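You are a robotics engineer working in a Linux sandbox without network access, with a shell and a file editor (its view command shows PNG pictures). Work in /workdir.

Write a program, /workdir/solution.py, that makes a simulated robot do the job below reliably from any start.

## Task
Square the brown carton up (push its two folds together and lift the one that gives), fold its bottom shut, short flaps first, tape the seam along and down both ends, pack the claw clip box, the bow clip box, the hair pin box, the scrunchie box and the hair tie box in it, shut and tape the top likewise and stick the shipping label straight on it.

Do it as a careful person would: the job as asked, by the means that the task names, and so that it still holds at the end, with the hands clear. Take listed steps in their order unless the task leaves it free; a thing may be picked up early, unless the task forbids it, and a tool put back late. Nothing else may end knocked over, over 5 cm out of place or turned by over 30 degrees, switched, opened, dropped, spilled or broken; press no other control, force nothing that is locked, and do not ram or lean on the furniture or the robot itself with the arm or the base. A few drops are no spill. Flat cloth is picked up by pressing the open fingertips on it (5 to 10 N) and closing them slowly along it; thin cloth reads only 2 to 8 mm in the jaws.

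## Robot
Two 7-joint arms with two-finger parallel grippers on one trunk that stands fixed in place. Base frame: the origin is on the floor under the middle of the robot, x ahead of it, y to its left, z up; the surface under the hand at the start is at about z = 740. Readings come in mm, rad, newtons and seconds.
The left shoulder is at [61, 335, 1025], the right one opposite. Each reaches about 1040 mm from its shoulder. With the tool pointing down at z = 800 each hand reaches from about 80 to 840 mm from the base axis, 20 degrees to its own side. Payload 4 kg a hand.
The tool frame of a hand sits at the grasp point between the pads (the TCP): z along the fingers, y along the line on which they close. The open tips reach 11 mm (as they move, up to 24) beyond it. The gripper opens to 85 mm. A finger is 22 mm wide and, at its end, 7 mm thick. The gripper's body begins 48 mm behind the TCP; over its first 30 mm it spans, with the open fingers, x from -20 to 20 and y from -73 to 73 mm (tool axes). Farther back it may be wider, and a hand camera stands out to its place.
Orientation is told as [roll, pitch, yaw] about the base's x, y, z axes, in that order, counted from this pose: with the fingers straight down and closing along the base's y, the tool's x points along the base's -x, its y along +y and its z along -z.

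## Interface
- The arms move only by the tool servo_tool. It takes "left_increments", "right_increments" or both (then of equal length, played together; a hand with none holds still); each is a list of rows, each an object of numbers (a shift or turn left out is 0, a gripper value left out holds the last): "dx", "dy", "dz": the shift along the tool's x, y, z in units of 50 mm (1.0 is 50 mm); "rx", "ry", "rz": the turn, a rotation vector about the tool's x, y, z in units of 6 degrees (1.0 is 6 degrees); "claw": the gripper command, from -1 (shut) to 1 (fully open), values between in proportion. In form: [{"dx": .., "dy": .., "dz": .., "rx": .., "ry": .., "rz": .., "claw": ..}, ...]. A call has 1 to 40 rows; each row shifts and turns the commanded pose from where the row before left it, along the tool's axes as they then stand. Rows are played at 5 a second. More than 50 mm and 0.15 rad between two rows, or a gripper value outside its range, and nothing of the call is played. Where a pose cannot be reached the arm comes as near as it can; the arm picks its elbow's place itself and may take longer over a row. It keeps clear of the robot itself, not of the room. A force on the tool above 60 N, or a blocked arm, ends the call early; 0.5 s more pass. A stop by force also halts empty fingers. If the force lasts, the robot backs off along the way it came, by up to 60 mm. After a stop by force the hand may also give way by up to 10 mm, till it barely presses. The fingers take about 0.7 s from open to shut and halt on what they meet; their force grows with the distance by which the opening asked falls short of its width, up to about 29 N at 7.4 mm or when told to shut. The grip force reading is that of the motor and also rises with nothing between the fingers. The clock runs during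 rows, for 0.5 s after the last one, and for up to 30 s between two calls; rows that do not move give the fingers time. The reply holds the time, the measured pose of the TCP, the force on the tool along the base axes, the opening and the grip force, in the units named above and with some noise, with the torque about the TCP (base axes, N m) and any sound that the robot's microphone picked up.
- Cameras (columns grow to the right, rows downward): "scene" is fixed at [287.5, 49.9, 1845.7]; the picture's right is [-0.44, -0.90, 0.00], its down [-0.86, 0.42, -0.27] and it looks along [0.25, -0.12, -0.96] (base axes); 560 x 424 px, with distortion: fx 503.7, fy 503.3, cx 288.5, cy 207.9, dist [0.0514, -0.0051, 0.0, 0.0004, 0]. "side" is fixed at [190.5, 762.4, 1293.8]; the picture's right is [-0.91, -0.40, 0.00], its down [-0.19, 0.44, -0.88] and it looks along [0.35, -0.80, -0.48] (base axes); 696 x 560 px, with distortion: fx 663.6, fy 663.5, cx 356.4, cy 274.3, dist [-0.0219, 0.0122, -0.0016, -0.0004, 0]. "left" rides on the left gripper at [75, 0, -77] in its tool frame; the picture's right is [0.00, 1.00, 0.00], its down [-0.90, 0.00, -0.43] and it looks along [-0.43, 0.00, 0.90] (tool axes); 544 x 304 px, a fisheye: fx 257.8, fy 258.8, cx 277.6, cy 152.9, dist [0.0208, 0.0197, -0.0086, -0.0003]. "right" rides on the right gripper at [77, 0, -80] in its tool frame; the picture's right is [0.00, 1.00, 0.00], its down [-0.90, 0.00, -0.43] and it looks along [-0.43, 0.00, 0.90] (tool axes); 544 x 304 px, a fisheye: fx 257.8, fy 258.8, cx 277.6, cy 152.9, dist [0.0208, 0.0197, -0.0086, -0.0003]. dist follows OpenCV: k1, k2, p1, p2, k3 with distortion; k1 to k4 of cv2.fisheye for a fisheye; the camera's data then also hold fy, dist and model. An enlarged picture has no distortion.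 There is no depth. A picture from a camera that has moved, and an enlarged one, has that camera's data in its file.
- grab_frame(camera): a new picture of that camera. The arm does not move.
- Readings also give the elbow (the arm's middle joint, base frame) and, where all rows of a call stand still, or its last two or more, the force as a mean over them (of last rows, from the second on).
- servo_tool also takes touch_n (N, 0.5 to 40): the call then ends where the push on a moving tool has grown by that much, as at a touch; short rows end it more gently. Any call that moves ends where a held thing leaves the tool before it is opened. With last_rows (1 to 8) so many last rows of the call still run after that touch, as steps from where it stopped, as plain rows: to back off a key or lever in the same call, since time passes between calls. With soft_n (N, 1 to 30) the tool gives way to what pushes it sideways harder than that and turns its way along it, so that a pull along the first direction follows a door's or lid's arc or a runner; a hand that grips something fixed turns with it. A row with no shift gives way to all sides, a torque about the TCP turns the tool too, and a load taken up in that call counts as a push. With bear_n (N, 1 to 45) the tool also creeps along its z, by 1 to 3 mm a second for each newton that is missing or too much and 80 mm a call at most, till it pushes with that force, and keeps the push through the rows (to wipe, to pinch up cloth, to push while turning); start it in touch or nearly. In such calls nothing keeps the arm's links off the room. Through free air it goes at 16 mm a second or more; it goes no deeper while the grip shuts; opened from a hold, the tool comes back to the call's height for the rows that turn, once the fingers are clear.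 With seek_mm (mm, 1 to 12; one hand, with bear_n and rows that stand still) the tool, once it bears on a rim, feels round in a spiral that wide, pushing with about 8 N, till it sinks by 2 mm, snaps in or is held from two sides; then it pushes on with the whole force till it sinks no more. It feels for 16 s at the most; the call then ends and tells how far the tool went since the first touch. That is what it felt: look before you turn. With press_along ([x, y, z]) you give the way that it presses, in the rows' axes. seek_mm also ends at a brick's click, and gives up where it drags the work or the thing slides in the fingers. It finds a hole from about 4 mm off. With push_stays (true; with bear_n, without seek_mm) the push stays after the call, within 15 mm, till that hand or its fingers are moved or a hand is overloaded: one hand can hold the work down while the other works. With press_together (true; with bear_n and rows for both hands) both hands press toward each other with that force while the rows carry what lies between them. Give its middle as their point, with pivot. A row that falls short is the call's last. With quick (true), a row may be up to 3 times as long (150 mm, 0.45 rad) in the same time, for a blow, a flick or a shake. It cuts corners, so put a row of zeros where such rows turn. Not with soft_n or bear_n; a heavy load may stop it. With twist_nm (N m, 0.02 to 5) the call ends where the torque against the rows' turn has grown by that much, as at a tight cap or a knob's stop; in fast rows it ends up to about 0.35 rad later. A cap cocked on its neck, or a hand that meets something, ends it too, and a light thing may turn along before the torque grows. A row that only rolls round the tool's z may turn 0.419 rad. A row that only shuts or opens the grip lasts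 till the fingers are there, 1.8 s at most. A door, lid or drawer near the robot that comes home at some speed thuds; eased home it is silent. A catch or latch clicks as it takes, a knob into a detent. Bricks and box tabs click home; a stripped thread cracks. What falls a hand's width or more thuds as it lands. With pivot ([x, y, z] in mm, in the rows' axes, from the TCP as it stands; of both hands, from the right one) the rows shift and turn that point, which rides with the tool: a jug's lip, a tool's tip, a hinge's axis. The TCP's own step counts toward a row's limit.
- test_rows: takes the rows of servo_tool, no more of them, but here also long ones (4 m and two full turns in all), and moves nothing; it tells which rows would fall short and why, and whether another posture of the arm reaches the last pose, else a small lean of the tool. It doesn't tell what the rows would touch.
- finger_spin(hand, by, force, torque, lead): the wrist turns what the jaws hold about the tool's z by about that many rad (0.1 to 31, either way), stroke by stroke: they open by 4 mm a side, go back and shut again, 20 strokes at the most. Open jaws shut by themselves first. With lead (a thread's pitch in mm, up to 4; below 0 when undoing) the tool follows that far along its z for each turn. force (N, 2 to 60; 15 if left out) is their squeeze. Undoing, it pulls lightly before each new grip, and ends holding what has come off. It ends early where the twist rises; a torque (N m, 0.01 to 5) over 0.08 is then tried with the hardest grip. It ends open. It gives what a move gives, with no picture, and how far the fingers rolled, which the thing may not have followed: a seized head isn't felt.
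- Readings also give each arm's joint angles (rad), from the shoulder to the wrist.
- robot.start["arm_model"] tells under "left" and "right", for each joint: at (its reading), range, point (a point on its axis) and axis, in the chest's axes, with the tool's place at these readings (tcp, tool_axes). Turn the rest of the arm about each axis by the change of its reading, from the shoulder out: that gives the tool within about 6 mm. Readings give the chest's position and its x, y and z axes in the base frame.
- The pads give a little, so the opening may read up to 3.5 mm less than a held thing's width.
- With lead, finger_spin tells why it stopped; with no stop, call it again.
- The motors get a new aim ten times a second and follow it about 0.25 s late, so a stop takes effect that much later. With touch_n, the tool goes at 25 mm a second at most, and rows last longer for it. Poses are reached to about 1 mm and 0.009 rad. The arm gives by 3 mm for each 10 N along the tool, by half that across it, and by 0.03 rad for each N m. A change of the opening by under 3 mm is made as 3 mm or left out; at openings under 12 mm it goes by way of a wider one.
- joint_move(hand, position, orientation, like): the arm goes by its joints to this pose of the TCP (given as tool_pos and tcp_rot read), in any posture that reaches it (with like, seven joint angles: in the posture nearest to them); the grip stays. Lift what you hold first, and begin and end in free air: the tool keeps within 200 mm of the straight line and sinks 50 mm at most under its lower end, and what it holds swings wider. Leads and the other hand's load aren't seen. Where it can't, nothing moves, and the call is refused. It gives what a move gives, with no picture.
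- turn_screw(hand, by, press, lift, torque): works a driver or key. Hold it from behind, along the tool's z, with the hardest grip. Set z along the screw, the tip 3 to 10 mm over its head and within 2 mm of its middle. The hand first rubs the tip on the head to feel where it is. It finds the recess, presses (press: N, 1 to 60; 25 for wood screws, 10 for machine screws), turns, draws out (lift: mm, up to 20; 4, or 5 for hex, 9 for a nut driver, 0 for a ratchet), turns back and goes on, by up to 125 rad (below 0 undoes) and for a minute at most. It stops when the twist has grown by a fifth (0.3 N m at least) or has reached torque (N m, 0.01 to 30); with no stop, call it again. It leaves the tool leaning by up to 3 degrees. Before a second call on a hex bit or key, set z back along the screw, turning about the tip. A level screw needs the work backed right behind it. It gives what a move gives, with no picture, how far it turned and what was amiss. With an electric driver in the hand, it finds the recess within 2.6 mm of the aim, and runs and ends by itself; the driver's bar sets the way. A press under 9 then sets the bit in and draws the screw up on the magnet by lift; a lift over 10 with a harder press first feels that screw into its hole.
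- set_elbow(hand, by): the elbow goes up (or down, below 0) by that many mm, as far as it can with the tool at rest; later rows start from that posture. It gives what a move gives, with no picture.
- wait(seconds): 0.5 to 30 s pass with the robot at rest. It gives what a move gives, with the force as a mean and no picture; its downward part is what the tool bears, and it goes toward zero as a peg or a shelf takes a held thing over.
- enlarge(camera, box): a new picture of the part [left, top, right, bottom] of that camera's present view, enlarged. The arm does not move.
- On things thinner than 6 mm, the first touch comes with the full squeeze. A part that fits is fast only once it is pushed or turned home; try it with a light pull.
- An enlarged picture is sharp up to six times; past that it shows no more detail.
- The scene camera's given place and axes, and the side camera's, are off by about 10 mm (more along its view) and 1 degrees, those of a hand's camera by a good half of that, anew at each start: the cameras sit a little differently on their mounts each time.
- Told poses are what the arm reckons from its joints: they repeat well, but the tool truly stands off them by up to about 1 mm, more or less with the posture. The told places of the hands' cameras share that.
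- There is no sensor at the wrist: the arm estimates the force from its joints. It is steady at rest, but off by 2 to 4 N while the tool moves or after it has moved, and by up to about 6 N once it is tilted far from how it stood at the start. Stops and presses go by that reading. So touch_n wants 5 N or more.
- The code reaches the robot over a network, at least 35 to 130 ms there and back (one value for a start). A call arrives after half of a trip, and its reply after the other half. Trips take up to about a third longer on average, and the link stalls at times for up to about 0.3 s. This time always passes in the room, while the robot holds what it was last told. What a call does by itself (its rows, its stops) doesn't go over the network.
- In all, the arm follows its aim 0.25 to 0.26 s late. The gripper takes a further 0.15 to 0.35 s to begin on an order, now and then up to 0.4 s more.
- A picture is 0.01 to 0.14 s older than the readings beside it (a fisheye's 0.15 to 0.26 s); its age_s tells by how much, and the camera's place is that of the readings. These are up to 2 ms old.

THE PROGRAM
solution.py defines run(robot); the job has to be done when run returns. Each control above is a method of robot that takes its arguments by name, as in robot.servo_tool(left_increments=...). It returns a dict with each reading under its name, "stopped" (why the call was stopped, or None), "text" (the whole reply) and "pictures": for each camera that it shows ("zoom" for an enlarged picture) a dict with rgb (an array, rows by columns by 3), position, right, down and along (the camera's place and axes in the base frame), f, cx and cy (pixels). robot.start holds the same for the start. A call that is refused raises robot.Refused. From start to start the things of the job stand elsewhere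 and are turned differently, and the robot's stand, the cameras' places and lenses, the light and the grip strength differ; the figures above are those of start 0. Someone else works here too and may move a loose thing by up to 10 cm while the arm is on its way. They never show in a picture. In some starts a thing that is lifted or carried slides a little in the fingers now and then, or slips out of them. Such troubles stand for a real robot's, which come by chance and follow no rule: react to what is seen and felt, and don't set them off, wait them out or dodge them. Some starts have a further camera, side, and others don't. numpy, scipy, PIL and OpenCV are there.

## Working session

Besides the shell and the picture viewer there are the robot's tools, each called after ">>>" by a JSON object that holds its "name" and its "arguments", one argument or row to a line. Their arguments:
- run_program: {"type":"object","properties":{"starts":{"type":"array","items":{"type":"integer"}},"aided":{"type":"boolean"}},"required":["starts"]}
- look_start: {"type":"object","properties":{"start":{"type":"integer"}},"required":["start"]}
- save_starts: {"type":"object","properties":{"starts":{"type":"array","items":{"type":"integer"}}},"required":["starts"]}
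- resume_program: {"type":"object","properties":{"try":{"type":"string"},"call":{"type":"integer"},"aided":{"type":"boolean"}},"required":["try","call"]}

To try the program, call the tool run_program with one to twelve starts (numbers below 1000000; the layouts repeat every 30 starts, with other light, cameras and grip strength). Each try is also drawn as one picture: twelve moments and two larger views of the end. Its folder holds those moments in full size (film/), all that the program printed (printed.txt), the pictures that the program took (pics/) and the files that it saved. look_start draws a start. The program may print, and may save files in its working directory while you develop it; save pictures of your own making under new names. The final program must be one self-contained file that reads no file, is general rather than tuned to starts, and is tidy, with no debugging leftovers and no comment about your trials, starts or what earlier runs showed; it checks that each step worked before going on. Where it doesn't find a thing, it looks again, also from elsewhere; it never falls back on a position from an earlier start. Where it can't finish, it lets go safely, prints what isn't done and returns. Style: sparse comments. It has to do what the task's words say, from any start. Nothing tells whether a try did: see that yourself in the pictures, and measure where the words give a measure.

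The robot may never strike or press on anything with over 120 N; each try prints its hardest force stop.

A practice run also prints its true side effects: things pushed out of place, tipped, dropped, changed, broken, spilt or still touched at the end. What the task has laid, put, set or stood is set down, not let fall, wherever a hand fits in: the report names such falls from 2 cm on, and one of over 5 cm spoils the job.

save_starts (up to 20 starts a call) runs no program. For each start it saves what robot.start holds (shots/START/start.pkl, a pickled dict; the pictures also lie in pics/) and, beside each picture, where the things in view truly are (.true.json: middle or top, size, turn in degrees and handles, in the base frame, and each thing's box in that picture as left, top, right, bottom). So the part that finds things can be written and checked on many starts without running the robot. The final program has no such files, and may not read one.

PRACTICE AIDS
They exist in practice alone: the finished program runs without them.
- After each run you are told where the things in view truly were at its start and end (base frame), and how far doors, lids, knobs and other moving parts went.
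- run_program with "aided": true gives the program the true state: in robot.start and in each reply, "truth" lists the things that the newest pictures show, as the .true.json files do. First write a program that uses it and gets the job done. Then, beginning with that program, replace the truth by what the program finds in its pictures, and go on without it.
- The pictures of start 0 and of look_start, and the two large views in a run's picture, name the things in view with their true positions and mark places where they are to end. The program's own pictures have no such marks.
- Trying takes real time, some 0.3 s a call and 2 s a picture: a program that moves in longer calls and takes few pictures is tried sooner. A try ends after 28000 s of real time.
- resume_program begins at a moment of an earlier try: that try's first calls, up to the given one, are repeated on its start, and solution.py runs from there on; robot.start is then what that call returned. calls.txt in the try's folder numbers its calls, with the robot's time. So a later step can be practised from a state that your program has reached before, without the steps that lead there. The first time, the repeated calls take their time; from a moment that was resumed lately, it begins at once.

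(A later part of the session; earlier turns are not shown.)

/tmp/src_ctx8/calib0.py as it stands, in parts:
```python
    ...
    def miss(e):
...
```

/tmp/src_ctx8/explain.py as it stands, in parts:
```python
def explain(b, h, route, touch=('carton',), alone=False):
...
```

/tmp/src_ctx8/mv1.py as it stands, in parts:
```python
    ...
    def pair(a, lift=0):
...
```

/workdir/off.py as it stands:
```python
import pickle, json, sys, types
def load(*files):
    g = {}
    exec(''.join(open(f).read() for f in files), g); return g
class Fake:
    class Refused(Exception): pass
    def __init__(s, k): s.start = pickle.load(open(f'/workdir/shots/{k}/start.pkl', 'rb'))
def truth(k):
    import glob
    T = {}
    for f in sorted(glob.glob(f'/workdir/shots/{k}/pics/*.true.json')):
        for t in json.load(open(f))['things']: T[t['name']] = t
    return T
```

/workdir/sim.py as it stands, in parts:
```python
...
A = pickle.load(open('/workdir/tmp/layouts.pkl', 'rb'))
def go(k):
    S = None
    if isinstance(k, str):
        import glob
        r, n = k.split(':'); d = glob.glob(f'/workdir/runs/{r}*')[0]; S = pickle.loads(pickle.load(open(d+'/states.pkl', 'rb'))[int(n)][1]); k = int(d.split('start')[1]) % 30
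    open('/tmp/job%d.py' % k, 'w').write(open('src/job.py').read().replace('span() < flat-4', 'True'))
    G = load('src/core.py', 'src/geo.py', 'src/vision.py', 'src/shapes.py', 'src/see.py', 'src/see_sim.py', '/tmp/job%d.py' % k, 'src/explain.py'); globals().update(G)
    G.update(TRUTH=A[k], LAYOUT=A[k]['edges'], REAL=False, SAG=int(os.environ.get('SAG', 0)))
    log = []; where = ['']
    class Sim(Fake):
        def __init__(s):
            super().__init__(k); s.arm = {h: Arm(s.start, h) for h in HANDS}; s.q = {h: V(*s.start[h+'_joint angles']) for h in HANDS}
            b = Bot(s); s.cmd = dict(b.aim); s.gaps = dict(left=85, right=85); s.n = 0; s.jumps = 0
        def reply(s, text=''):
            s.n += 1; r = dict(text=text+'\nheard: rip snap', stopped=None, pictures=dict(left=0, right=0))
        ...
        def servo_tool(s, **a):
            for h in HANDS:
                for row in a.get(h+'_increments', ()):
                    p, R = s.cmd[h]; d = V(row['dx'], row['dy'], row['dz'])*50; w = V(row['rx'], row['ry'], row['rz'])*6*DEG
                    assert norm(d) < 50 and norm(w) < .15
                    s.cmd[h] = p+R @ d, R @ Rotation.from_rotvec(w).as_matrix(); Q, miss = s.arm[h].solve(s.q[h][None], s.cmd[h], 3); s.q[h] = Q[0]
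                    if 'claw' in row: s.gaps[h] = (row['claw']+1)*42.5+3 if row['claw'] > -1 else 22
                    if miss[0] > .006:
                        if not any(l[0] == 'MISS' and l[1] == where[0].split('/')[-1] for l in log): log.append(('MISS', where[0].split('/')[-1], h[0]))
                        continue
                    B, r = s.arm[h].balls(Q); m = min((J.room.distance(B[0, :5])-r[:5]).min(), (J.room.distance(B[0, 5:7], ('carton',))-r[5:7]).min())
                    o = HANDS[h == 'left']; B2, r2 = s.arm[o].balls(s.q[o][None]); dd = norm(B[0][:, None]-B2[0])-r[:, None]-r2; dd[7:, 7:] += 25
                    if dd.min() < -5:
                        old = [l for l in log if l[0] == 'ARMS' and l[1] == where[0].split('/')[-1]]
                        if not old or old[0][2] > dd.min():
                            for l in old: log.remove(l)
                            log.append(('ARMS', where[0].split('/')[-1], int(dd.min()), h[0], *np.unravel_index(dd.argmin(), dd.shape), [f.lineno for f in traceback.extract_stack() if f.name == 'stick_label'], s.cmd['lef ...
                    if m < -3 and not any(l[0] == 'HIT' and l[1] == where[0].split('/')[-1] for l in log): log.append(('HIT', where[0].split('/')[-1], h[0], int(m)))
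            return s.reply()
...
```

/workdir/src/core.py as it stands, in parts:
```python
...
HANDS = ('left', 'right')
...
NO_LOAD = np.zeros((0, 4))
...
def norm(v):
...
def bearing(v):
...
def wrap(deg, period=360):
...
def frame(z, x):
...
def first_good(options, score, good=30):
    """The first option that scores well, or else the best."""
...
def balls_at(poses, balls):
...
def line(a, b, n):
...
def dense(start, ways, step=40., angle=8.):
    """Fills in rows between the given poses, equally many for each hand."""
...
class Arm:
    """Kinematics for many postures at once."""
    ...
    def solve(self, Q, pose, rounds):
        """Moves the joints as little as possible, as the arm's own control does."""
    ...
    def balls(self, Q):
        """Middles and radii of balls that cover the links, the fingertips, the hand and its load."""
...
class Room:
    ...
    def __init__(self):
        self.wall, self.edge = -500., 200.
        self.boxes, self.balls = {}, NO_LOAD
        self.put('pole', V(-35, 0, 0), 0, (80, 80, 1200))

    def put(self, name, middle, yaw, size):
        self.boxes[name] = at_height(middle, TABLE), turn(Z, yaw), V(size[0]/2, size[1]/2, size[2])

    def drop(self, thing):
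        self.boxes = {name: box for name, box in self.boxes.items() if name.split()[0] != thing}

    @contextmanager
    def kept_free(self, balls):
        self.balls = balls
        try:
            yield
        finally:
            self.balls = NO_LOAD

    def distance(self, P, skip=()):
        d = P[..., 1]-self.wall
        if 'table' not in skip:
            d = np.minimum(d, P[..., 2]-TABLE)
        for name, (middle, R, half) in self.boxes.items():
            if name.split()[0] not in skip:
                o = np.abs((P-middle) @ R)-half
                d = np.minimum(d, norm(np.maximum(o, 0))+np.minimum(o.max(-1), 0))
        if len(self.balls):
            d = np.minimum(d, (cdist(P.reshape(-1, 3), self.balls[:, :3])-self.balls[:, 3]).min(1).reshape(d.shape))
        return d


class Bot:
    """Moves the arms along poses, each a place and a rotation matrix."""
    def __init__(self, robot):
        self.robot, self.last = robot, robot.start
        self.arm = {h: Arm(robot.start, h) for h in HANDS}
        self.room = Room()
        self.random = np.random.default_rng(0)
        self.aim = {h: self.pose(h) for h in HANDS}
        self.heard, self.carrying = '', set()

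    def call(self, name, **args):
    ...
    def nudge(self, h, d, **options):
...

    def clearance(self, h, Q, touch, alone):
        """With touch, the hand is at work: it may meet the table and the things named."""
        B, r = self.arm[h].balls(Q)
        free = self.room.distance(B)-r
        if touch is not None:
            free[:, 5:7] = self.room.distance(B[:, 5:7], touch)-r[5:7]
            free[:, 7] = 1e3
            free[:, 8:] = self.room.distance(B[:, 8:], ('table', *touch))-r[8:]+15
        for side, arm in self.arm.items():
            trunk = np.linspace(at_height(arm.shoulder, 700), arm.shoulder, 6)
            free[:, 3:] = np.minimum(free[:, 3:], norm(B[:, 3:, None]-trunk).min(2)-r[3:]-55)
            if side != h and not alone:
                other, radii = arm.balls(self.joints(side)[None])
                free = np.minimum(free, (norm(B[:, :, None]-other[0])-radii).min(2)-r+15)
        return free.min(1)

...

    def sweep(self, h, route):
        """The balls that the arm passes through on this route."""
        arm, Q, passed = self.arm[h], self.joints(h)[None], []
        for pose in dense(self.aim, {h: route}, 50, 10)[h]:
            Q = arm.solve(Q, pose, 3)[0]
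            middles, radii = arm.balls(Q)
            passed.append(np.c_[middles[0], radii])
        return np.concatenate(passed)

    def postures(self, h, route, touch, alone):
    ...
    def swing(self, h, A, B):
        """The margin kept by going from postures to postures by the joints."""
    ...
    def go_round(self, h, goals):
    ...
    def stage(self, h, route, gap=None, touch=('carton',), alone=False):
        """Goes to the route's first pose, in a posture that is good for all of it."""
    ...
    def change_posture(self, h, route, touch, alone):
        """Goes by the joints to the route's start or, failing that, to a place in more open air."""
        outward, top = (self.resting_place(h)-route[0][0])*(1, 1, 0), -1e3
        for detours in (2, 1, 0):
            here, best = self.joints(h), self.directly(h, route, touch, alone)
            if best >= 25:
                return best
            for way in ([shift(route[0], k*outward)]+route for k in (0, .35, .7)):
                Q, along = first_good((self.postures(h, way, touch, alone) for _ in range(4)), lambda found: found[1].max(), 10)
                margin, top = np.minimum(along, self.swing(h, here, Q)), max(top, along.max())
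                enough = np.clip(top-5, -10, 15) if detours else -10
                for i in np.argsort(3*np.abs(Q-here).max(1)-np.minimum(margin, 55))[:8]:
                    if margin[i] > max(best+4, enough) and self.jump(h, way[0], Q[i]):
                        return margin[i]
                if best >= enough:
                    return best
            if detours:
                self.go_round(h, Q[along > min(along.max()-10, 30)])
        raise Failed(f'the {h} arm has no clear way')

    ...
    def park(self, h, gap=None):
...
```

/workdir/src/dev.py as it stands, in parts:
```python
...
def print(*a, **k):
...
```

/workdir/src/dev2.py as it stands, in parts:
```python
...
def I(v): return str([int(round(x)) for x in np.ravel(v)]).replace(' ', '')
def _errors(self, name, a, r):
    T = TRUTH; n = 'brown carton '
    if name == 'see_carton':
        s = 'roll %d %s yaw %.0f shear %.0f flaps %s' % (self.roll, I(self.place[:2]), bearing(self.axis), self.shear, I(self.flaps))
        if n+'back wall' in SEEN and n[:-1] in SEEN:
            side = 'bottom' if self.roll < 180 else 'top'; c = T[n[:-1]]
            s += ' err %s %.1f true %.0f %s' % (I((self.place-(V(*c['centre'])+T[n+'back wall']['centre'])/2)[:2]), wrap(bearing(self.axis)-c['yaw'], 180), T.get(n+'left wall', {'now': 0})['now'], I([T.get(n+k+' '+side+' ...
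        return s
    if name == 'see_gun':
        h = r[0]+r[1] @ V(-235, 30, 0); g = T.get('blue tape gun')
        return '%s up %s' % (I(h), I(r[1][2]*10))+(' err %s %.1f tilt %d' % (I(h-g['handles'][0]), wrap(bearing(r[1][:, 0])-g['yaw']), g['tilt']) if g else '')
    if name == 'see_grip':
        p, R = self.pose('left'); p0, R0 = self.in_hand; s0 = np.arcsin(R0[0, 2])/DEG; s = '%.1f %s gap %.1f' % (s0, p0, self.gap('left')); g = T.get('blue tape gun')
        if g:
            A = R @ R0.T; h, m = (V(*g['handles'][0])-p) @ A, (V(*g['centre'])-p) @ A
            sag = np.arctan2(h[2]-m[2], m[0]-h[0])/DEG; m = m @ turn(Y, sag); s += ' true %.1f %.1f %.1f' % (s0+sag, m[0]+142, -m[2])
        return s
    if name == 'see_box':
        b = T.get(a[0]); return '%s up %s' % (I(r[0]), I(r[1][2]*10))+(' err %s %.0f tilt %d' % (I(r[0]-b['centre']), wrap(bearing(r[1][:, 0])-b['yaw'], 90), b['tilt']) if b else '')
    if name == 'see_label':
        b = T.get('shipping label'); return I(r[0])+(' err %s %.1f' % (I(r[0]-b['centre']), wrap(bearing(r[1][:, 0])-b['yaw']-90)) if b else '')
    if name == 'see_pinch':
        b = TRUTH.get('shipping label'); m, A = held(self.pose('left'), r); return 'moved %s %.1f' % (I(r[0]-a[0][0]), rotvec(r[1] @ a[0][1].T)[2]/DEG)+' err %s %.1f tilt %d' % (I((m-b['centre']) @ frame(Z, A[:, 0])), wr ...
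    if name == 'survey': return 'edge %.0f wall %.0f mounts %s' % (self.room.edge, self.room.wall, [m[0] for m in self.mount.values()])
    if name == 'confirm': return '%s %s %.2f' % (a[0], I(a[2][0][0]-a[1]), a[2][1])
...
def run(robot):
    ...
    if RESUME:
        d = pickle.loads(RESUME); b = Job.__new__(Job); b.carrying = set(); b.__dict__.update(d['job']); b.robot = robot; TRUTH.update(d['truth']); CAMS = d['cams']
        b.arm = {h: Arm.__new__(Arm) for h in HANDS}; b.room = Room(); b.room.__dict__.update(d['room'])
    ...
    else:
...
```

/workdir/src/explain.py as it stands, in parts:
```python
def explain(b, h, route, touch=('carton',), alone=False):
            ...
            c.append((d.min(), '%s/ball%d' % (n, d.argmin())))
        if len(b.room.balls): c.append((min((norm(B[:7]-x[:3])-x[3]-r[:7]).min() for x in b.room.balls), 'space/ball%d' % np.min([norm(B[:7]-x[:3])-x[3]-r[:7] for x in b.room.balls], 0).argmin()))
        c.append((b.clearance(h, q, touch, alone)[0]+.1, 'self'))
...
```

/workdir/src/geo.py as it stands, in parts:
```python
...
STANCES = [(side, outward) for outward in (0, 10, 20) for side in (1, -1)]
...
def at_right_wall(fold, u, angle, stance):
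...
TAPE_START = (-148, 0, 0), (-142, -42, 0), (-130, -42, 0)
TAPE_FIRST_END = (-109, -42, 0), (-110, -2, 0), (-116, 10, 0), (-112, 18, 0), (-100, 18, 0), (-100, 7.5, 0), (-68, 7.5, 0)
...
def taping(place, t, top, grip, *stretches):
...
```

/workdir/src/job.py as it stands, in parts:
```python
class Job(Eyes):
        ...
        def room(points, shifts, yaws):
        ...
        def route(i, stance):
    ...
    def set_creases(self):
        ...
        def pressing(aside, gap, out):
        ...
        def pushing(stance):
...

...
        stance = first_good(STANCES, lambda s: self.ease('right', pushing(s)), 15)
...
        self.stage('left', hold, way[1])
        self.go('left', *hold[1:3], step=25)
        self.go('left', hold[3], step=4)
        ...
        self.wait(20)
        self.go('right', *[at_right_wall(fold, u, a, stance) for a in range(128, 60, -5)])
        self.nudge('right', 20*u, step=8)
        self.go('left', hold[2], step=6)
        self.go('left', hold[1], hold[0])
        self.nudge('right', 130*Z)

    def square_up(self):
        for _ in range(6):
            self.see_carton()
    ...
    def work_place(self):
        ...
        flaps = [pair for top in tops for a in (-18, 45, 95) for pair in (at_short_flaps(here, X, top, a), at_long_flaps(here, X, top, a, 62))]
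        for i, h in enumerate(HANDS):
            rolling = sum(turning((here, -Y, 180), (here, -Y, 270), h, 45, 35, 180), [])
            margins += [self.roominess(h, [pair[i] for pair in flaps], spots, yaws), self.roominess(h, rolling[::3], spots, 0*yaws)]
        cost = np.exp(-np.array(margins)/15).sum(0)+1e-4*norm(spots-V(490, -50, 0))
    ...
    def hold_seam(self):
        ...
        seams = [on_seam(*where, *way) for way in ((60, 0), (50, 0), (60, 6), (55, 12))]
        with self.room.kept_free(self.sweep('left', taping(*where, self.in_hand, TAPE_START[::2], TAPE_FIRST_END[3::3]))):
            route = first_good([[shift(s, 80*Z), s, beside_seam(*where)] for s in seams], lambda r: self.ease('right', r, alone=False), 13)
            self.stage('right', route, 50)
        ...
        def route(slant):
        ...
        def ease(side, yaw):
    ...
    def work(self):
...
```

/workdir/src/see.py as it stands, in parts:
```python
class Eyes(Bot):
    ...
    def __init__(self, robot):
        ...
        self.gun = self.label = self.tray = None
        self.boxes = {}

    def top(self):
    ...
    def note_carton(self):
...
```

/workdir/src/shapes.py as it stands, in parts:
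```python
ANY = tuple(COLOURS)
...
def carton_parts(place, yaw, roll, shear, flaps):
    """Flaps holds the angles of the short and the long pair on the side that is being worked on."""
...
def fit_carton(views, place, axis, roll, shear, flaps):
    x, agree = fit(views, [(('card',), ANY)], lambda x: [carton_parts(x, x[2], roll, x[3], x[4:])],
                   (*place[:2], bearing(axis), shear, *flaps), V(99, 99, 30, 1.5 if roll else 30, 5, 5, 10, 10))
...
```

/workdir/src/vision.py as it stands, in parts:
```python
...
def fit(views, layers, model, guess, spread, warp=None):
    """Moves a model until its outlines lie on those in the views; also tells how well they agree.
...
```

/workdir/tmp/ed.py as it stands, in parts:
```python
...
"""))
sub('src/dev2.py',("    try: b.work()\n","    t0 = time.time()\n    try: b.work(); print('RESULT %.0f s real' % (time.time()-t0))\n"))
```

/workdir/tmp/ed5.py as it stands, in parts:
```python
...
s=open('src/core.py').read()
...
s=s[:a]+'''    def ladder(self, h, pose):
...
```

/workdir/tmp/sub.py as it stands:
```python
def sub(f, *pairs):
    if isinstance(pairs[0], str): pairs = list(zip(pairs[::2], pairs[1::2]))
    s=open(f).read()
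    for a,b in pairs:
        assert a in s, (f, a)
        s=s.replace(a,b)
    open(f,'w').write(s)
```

View /workdir/tmp/m.png

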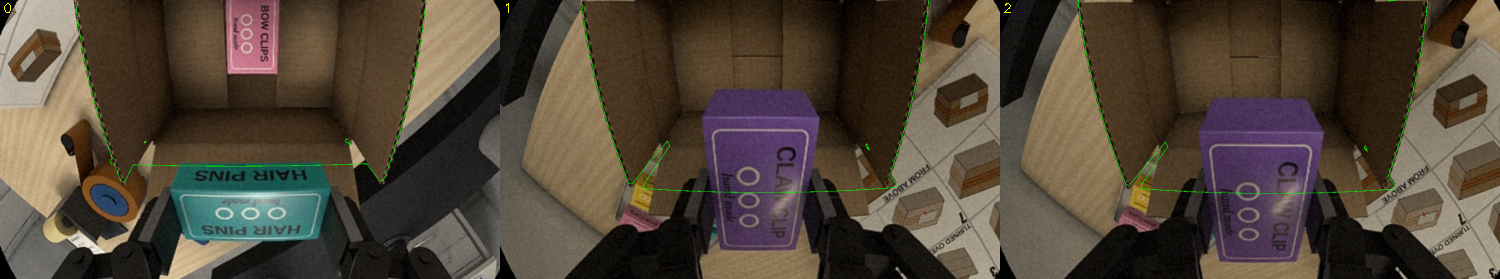

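```bash
cd /workdir && cat > tmp/e.py <<'EOF'
from sub import sub
sub('src/shapes.py', "x, agree = fit(views, [(('card',), ANY)], lambda x: [carton_parts(x, x[2], roll", "x, agree = fit(views, [(('card',), ('grey', 'wood', 'blue'))], lambda x: [carton_parts(x, x[2], roll")
sub('src/dev2.py', "+' err %s %.1f tilt %d' % (I((m-b['centre']) @ frame(Z, A[:, 0])), wrap(bearing(A[:, 0])-b['yaw']-90), b['tilt'])", "+(' err %s %.1f tilt %d' % (I((m-b['centre']) @ frame(Z, A[:, 0])), wrap(bearing(A[:, 0])-b['yaw']-90), b['tilt']) if b else '')")
sub('sim.py', "[f.lineno for f in traceback.extract_stack() if f.name == 'stick_label']", "[f.name for f in traceback.extract_stack()][-7:-4]")
EOF
python3 tmp/e.py; python3 sim.py 9 17 13 22 24 2 21 12 | cut -c1-700
```

```text
 9 ok calls 435 jumps 32 spot [490. -50.] 48 ARMS:push_folds0:-106:r:1:1:['go', 'square_up', 'push_folds']:[444 118 766]:[ 444 -219  846] ARMS:park0:-77:r:1:1:['park', 'stage', 'stage']:[444 130 881]:[ 444 -241  969] look/park0:r:X:[100 miss @0/1] turn_carton90:r:0:[37 tray/ball9 @27/32] ARMS:park270:-7:l:7:6:['park', 'stage', 'stage']:[387  14 992]:[476  -8 854]
17 ok calls 432 jumps 37 spot [480. -40.] 52 ARMS:push_folds0:-70:r:2:1:['go', 'square_up', 'push_folds']:[462  86 766]:[ 484 -128  904] ARMS:park270:-14:l:7:6:['park', 'stage', 'stage']:[379  16 992]:[463   0 854]
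13 ok calls 433 jumps 34 spot [480. -40.] 48 ARMS:push_folds0:-43:r:2:1:['go', 'square_up', 'push_folds']:[451  98 766]:[ 421 -114  904] turn_carton90:r:1:[35 tray/ball9 @27/32] ARMS:park270:-9:l:7:6:['park', 'stage', 'stage']:[379  22 992]:[466   1 854]
22 ok calls 441 jumps 31 spot [480. -90.] 52 ARMS:push_folds0:-40:r:1:1:['go', 'square_up', 'push_folds']:[465  27 766]:[ 465 -204  853] ARMS:park270:-12:l:7:6:['park', 'stage', 'stage']:[379 -24 992]:[463 -49 854]
24 ok calls 444 jumps 32 spot [490.  20.] 44 ARMS:push_folds0:-32:r:3:1:['go', 'square_up', 'push_folds']:[451 196 766]:[451 -29 904] ARMS:park270:-6:l:7:6:['park', 'stage', 'stage']:[387  75 991]:[479  62 854]
 2 ok calls 450 jumps 27 spot [470. -90.] 60 ARMS:push_folds0:-14:r:4:2:['go', 'square_up', 'push_folds']:[373 166 766]:[373 -49 904] set_creases0:r:-2:[-3 self @29/31] ARMS:set_creases0:-17:r:4:1:['go', 'square_up', 'set_creases']:[263  42 762]:[373   8 873] ARMS:park270:-14:l:7:6:['park', 'stage', 'stage']:[367 -24 988]:[448 -52 854]
21 ok calls 444 jumps 36 spot [490. -40.] 56 ARMS:run_tape90:-25:l:8:1:['run_tape', 'stage', 'stage']:[ 312 -101 1223]:[ 430 -381 1110] HIT:hold_seam90:r:-8 ARMS:park270:-16:l:7:6:['park', 'stage', 'stage']:[388  10 992]:[471   0 854]
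12 ok calls 427 jumps 26 spot [ 510. -120.] 56 ARMS:set_creases0:-20:l:4:0:['go', 'square_up', 'set_creases']:[ 370 -104  928]:[ 573 -275  880] hold_seam270:r:0:[29 space/ball0 @2/7]
```

```bash
cd /workdir && cat > tmp/e.py <<'EOF'
from sub import sub
sub('src/core.py', '''    def sweep(self, h, route):
        """The balls that the arm passes through on this route."""
        arm, Q, passed = self.arm[h], self.joints(h)[None], []
        for pose in dense(self.aim, {h: route}, 50, 10)[h]:
            Q = arm.solve(Q, pose, 3)[0]
            middles, radii = arm.balls(Q)
            passed.append(np.c_[middles[0], radii])
        return np.concatenate(passed)
''', '''    def sweep(self, h, joints, route, balls=None):
        """The balls that the arm passes through on this route."""
        arm, Q, passed = self.arm[h], joints[None], []
        for pose in dense({h: route[0]}, {h: route}, 50, 10)[h]:
            Q = arm.solve(Q, pose, 3)[0]
            middles, radii = arm.balls(Q)
            passed.append(np.c_[middles[0], radii][:balls])
        return np.concatenate(passed)
''', '''        for i, h in enumerate(HANDS):
            self.stage(h, [pair[i] for pair in pairs], gap, alone=True)
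''', '''        """Each arm leaves room for the other's elbow."""
        routes = {h: [pair[i] for pair in pairs] for i, h in enumerate(HANDS)}
        Q, margin = self.postures('right', routes['right'], ('carton',), True)
        joints = Q[margin.argmax()]
        for h, other in (HANDS, HANDS[::-1]):
            with self.room.kept_free(self.sweep(other, joints, routes[other], 3)-(0, 0, 0, 25)):
                self.stage(h, routes[h], gap, alone=True)
            joints = self.joints(h)
''')
sub('src/job.py', """        with self.room.kept_free(self.sweep('left', taping(*where, self.in_hand, TAPE_START[::2], TAPE_FIRST_END[3::3]))):
""", """        gun_way = [self.aim['left']]+taping(*where, self.in_hand, TAPE_START[::2], TAPE_FIRST_END[3::3])
        with self.room.kept_free(self.sweep('left', self.joints('left'), gun_way)):
""")
sub('sim.py', "dd.min() < -5:", "dd.min() < -12 and 'park270' not in where[0].split('/')[-1]:")
EOF
python3 tmp/e.py; LIM=3 timeout 570 python3 sim.py 9 17 13 22 24 2 21 12 10 29 25 27 1 7 14 19 | sed "s/\['[^]]*\]//g" | cut -c1-420
```

```text
 9 ok calls 448 jumps 39 spot [490. -50.] 48 turn_carton90:r:1:[37 tray/ball9 @27/32]
17 ok calls 428 jumps 34 spot [480. -40.] 52 
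13 ok calls 441 jumps 39 spot [480. -40.] 48 turn_carton90:r:1:[35 tray/ball9 @27/32]
22 ok calls 435 jumps 28 spot [480. -90.] 52 MISS:hold_seam270:l
24 ok calls 450 jumps 36 spot [490.  20.] 44 turn_to/turn_carton90:r:X:[37 tray/ball9 @27/32]
 2 ok calls 449 jumps 29 spot [470. -90.] 60 square_up/set_creases0:r:X:[-16 self @25/31] ARMS:set_creases0:-73:r:4:1::[263  42 762]:[373  22 862]
21 ok calls 452 jumps 39 spot [490. -40.] 56 HIT:push_folds0:l:-55
12 ok calls 432 jumps 30 spot [ 510. -120.] 56 HIT:push_folds0:l:-59 square_up/push_folds0:l:X:[17 gun roll/ball10 @3/45] hold_seam270:r:-8:[30 space/ball3 @3/7] MISS:hold_seam270:l
10 ok calls 435 jumps 33 spot [490. -60.] 52 turn_carton0:r:-2:[45 j4 @7/32]
29 ok calls 433 jumps 29 spot [500. -70.] 48 turn_carton90:r:2:[34 j6 @31/32]
25 ok calls 429 jumps 23 spot [ 480. -160.] 60 
27 ok calls 447 jumps 28 spot [ 470. -160.] 60 HIT:push_folds0:l:-32 square_up/push_folds0:l:X:[23 gun handle/ball10 @29/45] hold_seam90:r:0:[9 space/ball0 @2/7] hold_seam270:r:0:[19 space/ball0 @2/7]
 1 ok calls 448 jumps 28 spot [ 470. -110.] 60 HIT:push_folds0:l:-43 square_up/push_folds0:l:X:[18 gun handle/ball10 @3/45] HIT:turn_carton0:l:-22 turn_carton0:r:-7:[37 tray/ball10 @4/32]
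 7 ok calls 443 jumps 34 spot [500.   0.] 44 turn_to/turn_carton0:r:X:[26 wall/ball4 @31/32]
14 ok calls 456 jumps 37 spot [500. -30.] 44 turn_to/turn_carton0:r:X:[46 j6 @31/32]
19 ok calls 440 jumps 25 spot [500. -90.] 52 HIT:push_folds0:l:-35 turn_to/turn_carton0:r:X:[36 j6 @31/32] MISS:hold_seam270:l
```

```bash
cd /workdir && cat > tmp/e.py <<'EOF'
from sub import sub
sub('src/core.py', '''        self.boxes, self.balls = {}, NO_LOAD
''', '''        self.boxes = {}
''', '''    @contextmanager
    def kept_free(self, balls):
        self.balls = balls
        try:
            yield
        finally:
            self.balls = NO_LOAD

''', '', '''        if len(self.balls):
            d = np.minimum(d, (cdist(P.reshape(-1, 3), self.balls[:, :3])-self.balls[:, 3]).min(1).reshape(d.shape))
''', '', '''        self.heard, self.carrying = '', set()
''', '''        self.heard, self.carrying, self.reserved = '', set(), NO_LOAD
''', '''            free[:, 8:] = self.room.distance(B[:, 8:], ('table', *touch))-r[8:]+15
''', '''            free[:, 8:] = self.room.distance(B[:, 8:], ('table', *touch))-r[8:]+15
            apart = (cdist(B.reshape(-1, 3), self.reserved[:, :3])-self.reserved[:, 3]).min(1, initial=1e3).reshape(free.shape)
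            free = np.minimum(free, apart-r+15*(np.arange(len(r)) > 6))
''', '''    def clearance(self''', '''    @contextmanager
    def kept_free(self, balls):
        """Reserves these balls for the other arm's work."""
        self.reserved = balls
        try:
            yield
        finally:
            self.reserved = NO_LOAD

    def clearance(self''', "self.room.kept_free", "self.kept_free")
sub('src/job.py', "self.room.kept_free", "self.kept_free")
sub('src/explain.py', "b.room.balls", "b.reserved")
sub('src/dev2.py', "b.carrying = set();", "b.carrying = set(); b.reserved = NO_LOAD;")
sub('sim.py', "log.append(('MISS', where[0].split('/')[-1], h[0]))", "log.append(('MISS', where[0].split('/')[-1], h[0], '%.3f' % miss[0], [f.line[:50] for f in traceback.extract_stack() if f.name == 'run_tape'], [f.lineno for f in traceback.extract_stack() if f.name == 'run_tape'], s.q[h].round(1), (s.cmd[h][0]-J.place).round()))")
EOF
python3 tmp/e.py; LIM=3 timeout 575 python3 sim.py 9 22 24 2 21 12 10 27 1 7 14 19 | sed "s/\['[^]]*\]//g" | cut -c1-420
```

```text
 9 ok calls 433 jumps 31 spot [490. -50.] 48 turn_carton90:r:-1:[37 tray/ball9 @27/32]
22 ok calls 437 jumps 29 spot [480. -90.] 52 
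24 ok calls 450 jumps 36 spot [490.  20.] 44 turn_to/turn_carton90:r:X:[37 tray/ball9 @27/32]
 2 ok calls 449 jumps 29 spot [470. -90.] 60 square_up/set_creases0:r:X:[-16 self @25/31] ARMS:set_creases0:-73:r:4:1::[263  42 762]:[373  22 862]
21 ok calls 437 jumps 32 spot [490. -40.] 56 
12 ok calls 420 jumps 22 spot [ 510. -120.] 56 ARMS:set_creases0:-19:l:4:0::[ 370 -104  928]:[ 573 -275  880]
10 ok calls 436 jumps 33 spot [490. -60.] 52 turn_carton0:r:-2:[45 j4 @7/32]
27 ok calls 445 jumps 26 spot [ 470. -160.] 60 
 1 ok calls 445 jumps 28 spot [ 470. -110.] 60 turn_carton0:r:-6:[37 tray/ball10 @4/32]
 7 ok calls 441 jumps 33 spot [500.   0.] 44 turn_to/turn_carton0:r:X:[26 wall/ball4 @31/32]
14 ok calls 441 jumps 29 spot [500. -30.] 44 turn_to/turn_carton0:r:X:[47 j6 @31/32]
19 ok calls 437 jumps 22 spot [500. -90.] 52 
```

```bash
cd /workdir && cat > exp/h2.py <<'EOF'
_cp = Bot.change_posture
def why(self, h, q):
    B, r = self.arm[h].balls(q[None]); o = HANDS[h == 'left']; B2, r2 = self.arm[o].balls(self.joints(o)[None]); D = norm(B[0][:, None]-B2[0])-r[:, None]-r2+15
    room = self.room.distance(B[0])-r
    return 'other %d %s room %d b%d' % (D.min(), np.array(np.unravel_index(D.argmin(), D.shape)), room.min(), room.argmin())
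def cp(self, h, route, touch, alone):
    try: return _cp(self, h, route, touch, alone)
    except Failed:
        Q, along = self.postures(h, route, touch, alone); keep = self.reserved; self.reserved = NO_LOAD; a2 = self.postures(h, route, touch, alone)[1].max(); self.reserved = keep
        sw = self.swing(h, self.joints(h), Q); i = along.argmax()
        print(h, route[0][0].round(), 'along', along.max().round(), 'free', a2.round(), 'swing', sw[i].round(), 'best both', np.minimum(along, sw).max().round(), 'end:', why(self, h, Q[i]), 'start:', why(self, h, self.joints(h)), 'left at', self.aim['left'][0].round(), self.arm['left'].balls(self.joints('left')[None])[0][0, 1].round(), 'elbow', self.arm[h].balls(Q[i][None])[0][0, 1].round(), 'wall', self.room.wall)
        raise
Bot.change_posture = cp
_st = Job.steps
Job.steps = lambda self: _st(self)[:7]
EOF
sed -i 's/    if os.environ.get(.HOOK.): G.update(J=J, S=s); exec(open(os.environ\[.HOOK.\]).read(), G)/&; steps = steps if S else J.steps()/' sim.py; HOOK=exp/h2.py LIM=-20 python3 sim.py 7 14 24 2 | sed "s/\['[^]]*\]//g" | cut -c1-420
```

```text
 7 ok calls 220 jumps 19 spot [500.   0.] 44 turn_to/turn_carton0:r:X:[26 wall/ball4 @31/32]
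14 ok calls 243 jumps 24 spot [500. -30.] 44 turn_to/turn_carton0:r:X:[47 j6 @31/32]
24 ok calls 222 jumps 21 spot [490.  20.] 44 turn_to/turn_carton90:r:X:[37 tray/ball9 @27/32]
 2 ok calls 241 jumps 22 spot [470. -90.] 60 square_up/set_creases0:r:X:[-16 self @25/31] ARMS:set_creases0:-73:r:4:1::[263  42 762]:[373  22 862]
right [ 443. -147. 1000.] along 26.0 free 26.0 swing -77.0 best both -62.0 end: other 287 [7 7] room 61 b4 start: other 446 [10  7] room 142 b9 left at [ 479.  196. 1000.] [ 215.  710. 1118.] elbow [ 229. -367. 1408.] wall -532.0
right [ 482. -152. 1000.] along 37.0 free 37.0 swing -25.0 best both -13.0 end: other 274 [7 7] room 67 b7 start: other 477 [10  7] room 142 b9 left at [ 482.  192. 1000.] [ 184.  722. 1117.] elbow [ 285. -381. 1377.] wall -568.0
right [ 494. -202. 1000.] along 47.0 free 46.0 swing -16.0 best both -14.0 end: other 274 [7 7] room 52 b4 start: other 450 [10  7] room 142 b9 left at [ 494.  142. 1000.] [ 241.  687. 1155.] elbow [ 262. -428. 1381.] wall -588.0
right [ 374. -208.  943.] along -59.0 free -59.0 swing 78.0 best both -59.0 end: other 163 [6 2] room 78 b7 start: other 338 [0 4] room 65 b9 left at [263.  42. 762.] [ 352.   58. 1160.] elbow [ 125. -264. 1435.] wall -668.0
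```

```bash
cd /workdir && cat >> exp/h2.py <<'EOF'
_gr = Bot.go_round
def gr(self, h, goals):
    arm, here = self.arm[h], self.joints(h); out = []
    for sd, n in ((.4, 300), (.4, 1500), (.8, 300), (.8, 1500)):
        g = goals[self.random.integers(len(goals), size=n)]
        Q = np.clip((here+g)/2+self.random.normal(0, sd, g.shape), arm.low+.15, arm.high-.15)
        out.append(int(np.minimum(self.swing(h, here, Q), self.swing(h, Q, g)).max()))
    print('  round', h, out, here.round(1), goals[:2].round(1).tolist(), len(goals)); _gr(self, h, goals)
Bot.go_round = gr
EOF
HOOK=exp/h2.py LIM=-20 python3 sim.py 7 14 | sed "s/\['[^]]*\]//g" | cut -c1-220
```

```text
 7 ok calls 222 jumps 21 spot [500.   0.] 44 turn_to/turn_carton0:r:X:[26 wall/ball4 @31/32]
14 ok calls 239 jumps 23 spot [500. -30.] 44 turn_to/turn_carton0:r:X:[44 j6 @31/32]
  round right [-67, -67, -67, -67] [ 0.3  0.1  0.5  1.5 -0.1  1.5  0.2] [[-0.3, 0.7, 0.6, 2.0, 2.0, -1.8, 0.5], [-0.6, 0.6, 0.3, 2.0, 2.0, -1.6, 0.4]] 9
  round right [-67, -67, -67, -67] [ 0.3  0.1  0.5  1.5 -0.1  1.5  0.2] [[-1.0, 0.6, -0.4, 2.0, 2.2, -1.3, 0.2], [-0.5, 0.6, 0.3, 2.0, 2.0, -1.6, 0.4]] 10
right [ 494. -202. 1000.] along 47.0 free 43.0 swing -16.0 best both -13.0 end: other 274 [7 7] room 52 b4 start: other 450 [10  7] room 142 b9 left at [ 494.  142. 1000.] [ 241.  687. 1155.] elbow [ 262. -429. 1380.] wa
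  round left [85, 86, 87, 87] [-0.4  0.2 -0.6  2.   0.3  0.6 -0.4] [[-0.9, 1.1, -2.7, 1.9, -2.0, -1.6, -0.7]] 1
  round right [-67, -67, -67, -67] [-0.4  0.2 -0.3  1.5  0.   1.5  0.1] [[-0.5, 0.6, 0.4, 2.0, 2.0, -1.7, 0.5], [-0.8, 0.6, -0.1, 2.0, 2.1, -1.4, 0.3]] 6
  round right [-67, -67, -67, -67] [-0.4  0.2 -0.3  1.5  0.   1.5  0.1] [[-0.3, 0.7, 0.6, 2.0, 2.0, -1.8, 0.5], [-1.1, 0.7, -0.5, 2.0, 2.2, -1.3, 0.2]] 14
```

```bash
cd /workdir && cat > tmp/e.py <<'EOF'
from sub import sub
sub('src/core.py', """                margin, top = np.minimum(along, self.swing(h, here, Q)), max(top, along.max())
""", """                if along.max() > top:
                    top, goals = along.max(), Q[along > min(along.max()-10, 30)]
                margin = np.minimum(along, self.swing(h, here, Q))
""", "self.go_round(h, Q[along > min(along.max()-10, 30)])", "self.go_round(h, goals)", "(1, 1, 0), -1e3", "(1, 1, 0), -np.inf")
EOF
python3 tmp/e.py; sed -i '/^_gr/,$d' exp/h2.py; HOOK=exp/h2.py LIM=3 python3 sim.py 7 14 24 2 | sed "s/\['[^]]*\]//g" | cut -c1-320
```

```text
 7 ok calls 221 jumps 20 spot [500.   0.] 44 
14 ok calls 241 jumps 25 spot [500. -30.] 44 
24 ok calls 224 jumps 22 spot [490.  20.] 44 
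 2 ok calls 241 jumps 22 spot [470. -90.] 60 square_up/set_creases0:r:X:[-16 self @25/31] ARMS:set_creases0:-73:r:4:1::[263  42 762]:[373  22 862]
right [ 374. -208.  943.] along -59.0 free -59.0 swing 59.0 best both -59.0 end: other 163 [6 2] room 78 b7 start: other 158 [10  3] room 92 b7 left at [263.  42. 762.] [ 352.   58. 1160.] elbow [ 125. -264. 1435.] wall -668.0
```

```bash
cd /workdir && cat > tmp/e.py <<'EOF'
from sub import sub
sub('src/job.py', """        way = first_good(((0, 70, 107), (20, 50, 103), (35, 40, 99)), lambda w: self.ease('left', pressing(*w)), 15)
        stance = first_good(STANCES, lambda s: self.ease('right', pushing(s)), 15)
        hold, push = pressing(*way), pushing(stance)
        self.stage('left', hold, way[1])
""", """        push = first_good(map(pushing, STANCES), lambda path: self.ease('right', path), 15)
        with self.kept_free(np.concatenate(balls_at(push, Arm.WRIST))):
            way = first_good(((0, 70, 107), (20, 50, 103), (35, 40, 99)), lambda w: self.ease('left', pressing(*w)), 15)
            hold = pressing(*way)
            self.stage('left', hold, way[1])
""", """        self.go('right', *[at_right_wall(fold, u, a, stance) for a in range(128, 60, -5)])
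        self.nudge('right', 20*u, step=8)
        self.go('left', hold[2], step=6)
        self.go('left', hold[1], hold[0])
        self.nudge('right', 130*Z)
""", """        self.go('right', *[at_right_wall(fold, u, a, stance) for a in range(128, 60, -5)])
        self.nudge('right', 20*u, step=8)
        self.nudge('right', 130*Z)
        self.note_carton()
        self.park('right')
        self.go('left', hold[2], step=6)
        self.go('left', hold[1], hold[0])
""", """        push = first_good(map(pushing, STANCES), lambda path: self.ease('right', path), 15)
""", """        stance = first_good(STANCES, lambda s: self.ease('right', pushing(s)), 15)
        push = pushing(stance)
""")
EOF
python3 tmp/e.py; (LIM=0 python3 sim.py > tmp/sim_all.txt 2>&1 &) ; sleep 570; sed "s/\['[^]]*\]//g" tmp/sim_all.txt | cut -c1-260
```

```text
 0 ok calls 429 jumps 29 spot [490. -70.] 48 
 1 ok calls 441 jumps 25 spot [ 470. -110.] 60 
 2 ok calls 453 jumps 31 spot [470. -90.] 60 
 3 ok calls 445 jumps 24 spot [ 480. -110.] 56 
 4 ok calls 427 jumps 23 spot [ 490. -110.] 56 
 5 ok calls 430 jumps 29 spot [490. -20.] 48 
 6 ok calls 444 jumps 32 spot [480. -50.] 48 
 7 ok calls 436 jumps 32 spot [500.   0.] 44 
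 8 ok calls 464 jumps 34 spot [490.  10.] 40 
 9 ok calls 435 jumps 33 spot [490. -50.] 48 
10 ok calls 436 jumps 34 spot [490. -60.] 52 
11 ok calls 428 jumps 27 spot [520.  10.] 44 
12 ok calls 420 jumps 22 spot [ 510. -120.] 56 
13 ok calls 434 jumps 36 spot [480. -40.] 48 
14 ok calls 446 jumps 34 spot [500. -30.] 44 
15 ok calls 426 jumps 21 spot [ 480. -120.] 60 
16 ok calls 435 jumps 33 spot [490. -10.] 48 
17 ok calls 427 jumps 34 spot [480. -40.] 52 
18 ok calls 429 jumps 31 spot [500. -30.] 44 MISS:turn_carton90:l:0.015:[]:[]:[ 2.2 -1.3  1.9  2.2  1.6 -0.   0.7]:[ -5. 126. 156.]
19 ok calls 438 jumps 23 spot [500. -90.] 52 
20 ok calls 428 jumps 21 spot [520. -90.] 52 
21 ok calls 441 jumps 35 spot [490. -40.] 56 
```

```bash
cd /workdir && sleep 120; tail -8 tmp/sim_all.txt | cut -c1-200; python3 build.py real; rm -rf /tmp/src_ctx10; cp -r src /tmp/src_ctx10
```

```text
20 ok calls 428 jumps 21 spot [520. -90.] 52 
21 ok calls 441 jumps 35 spot [490. -40.] 56 
22 ok calls 438 jumps 29 spot [480. -90.] 52 
23 ok calls 428 jumps 22 spot [ 480. -130.] 60 
24 ok calls 442 jumps 32 spot [490.  20.] 44 
25 ok calls 424 jumps 19 spot [ 480. -160.] 60 
26 ok calls 428 jumps 18 spot [ 500. -120.] 56 
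27 ok calls 448 jumps 26 spot [ 470. -160.] 60 
```

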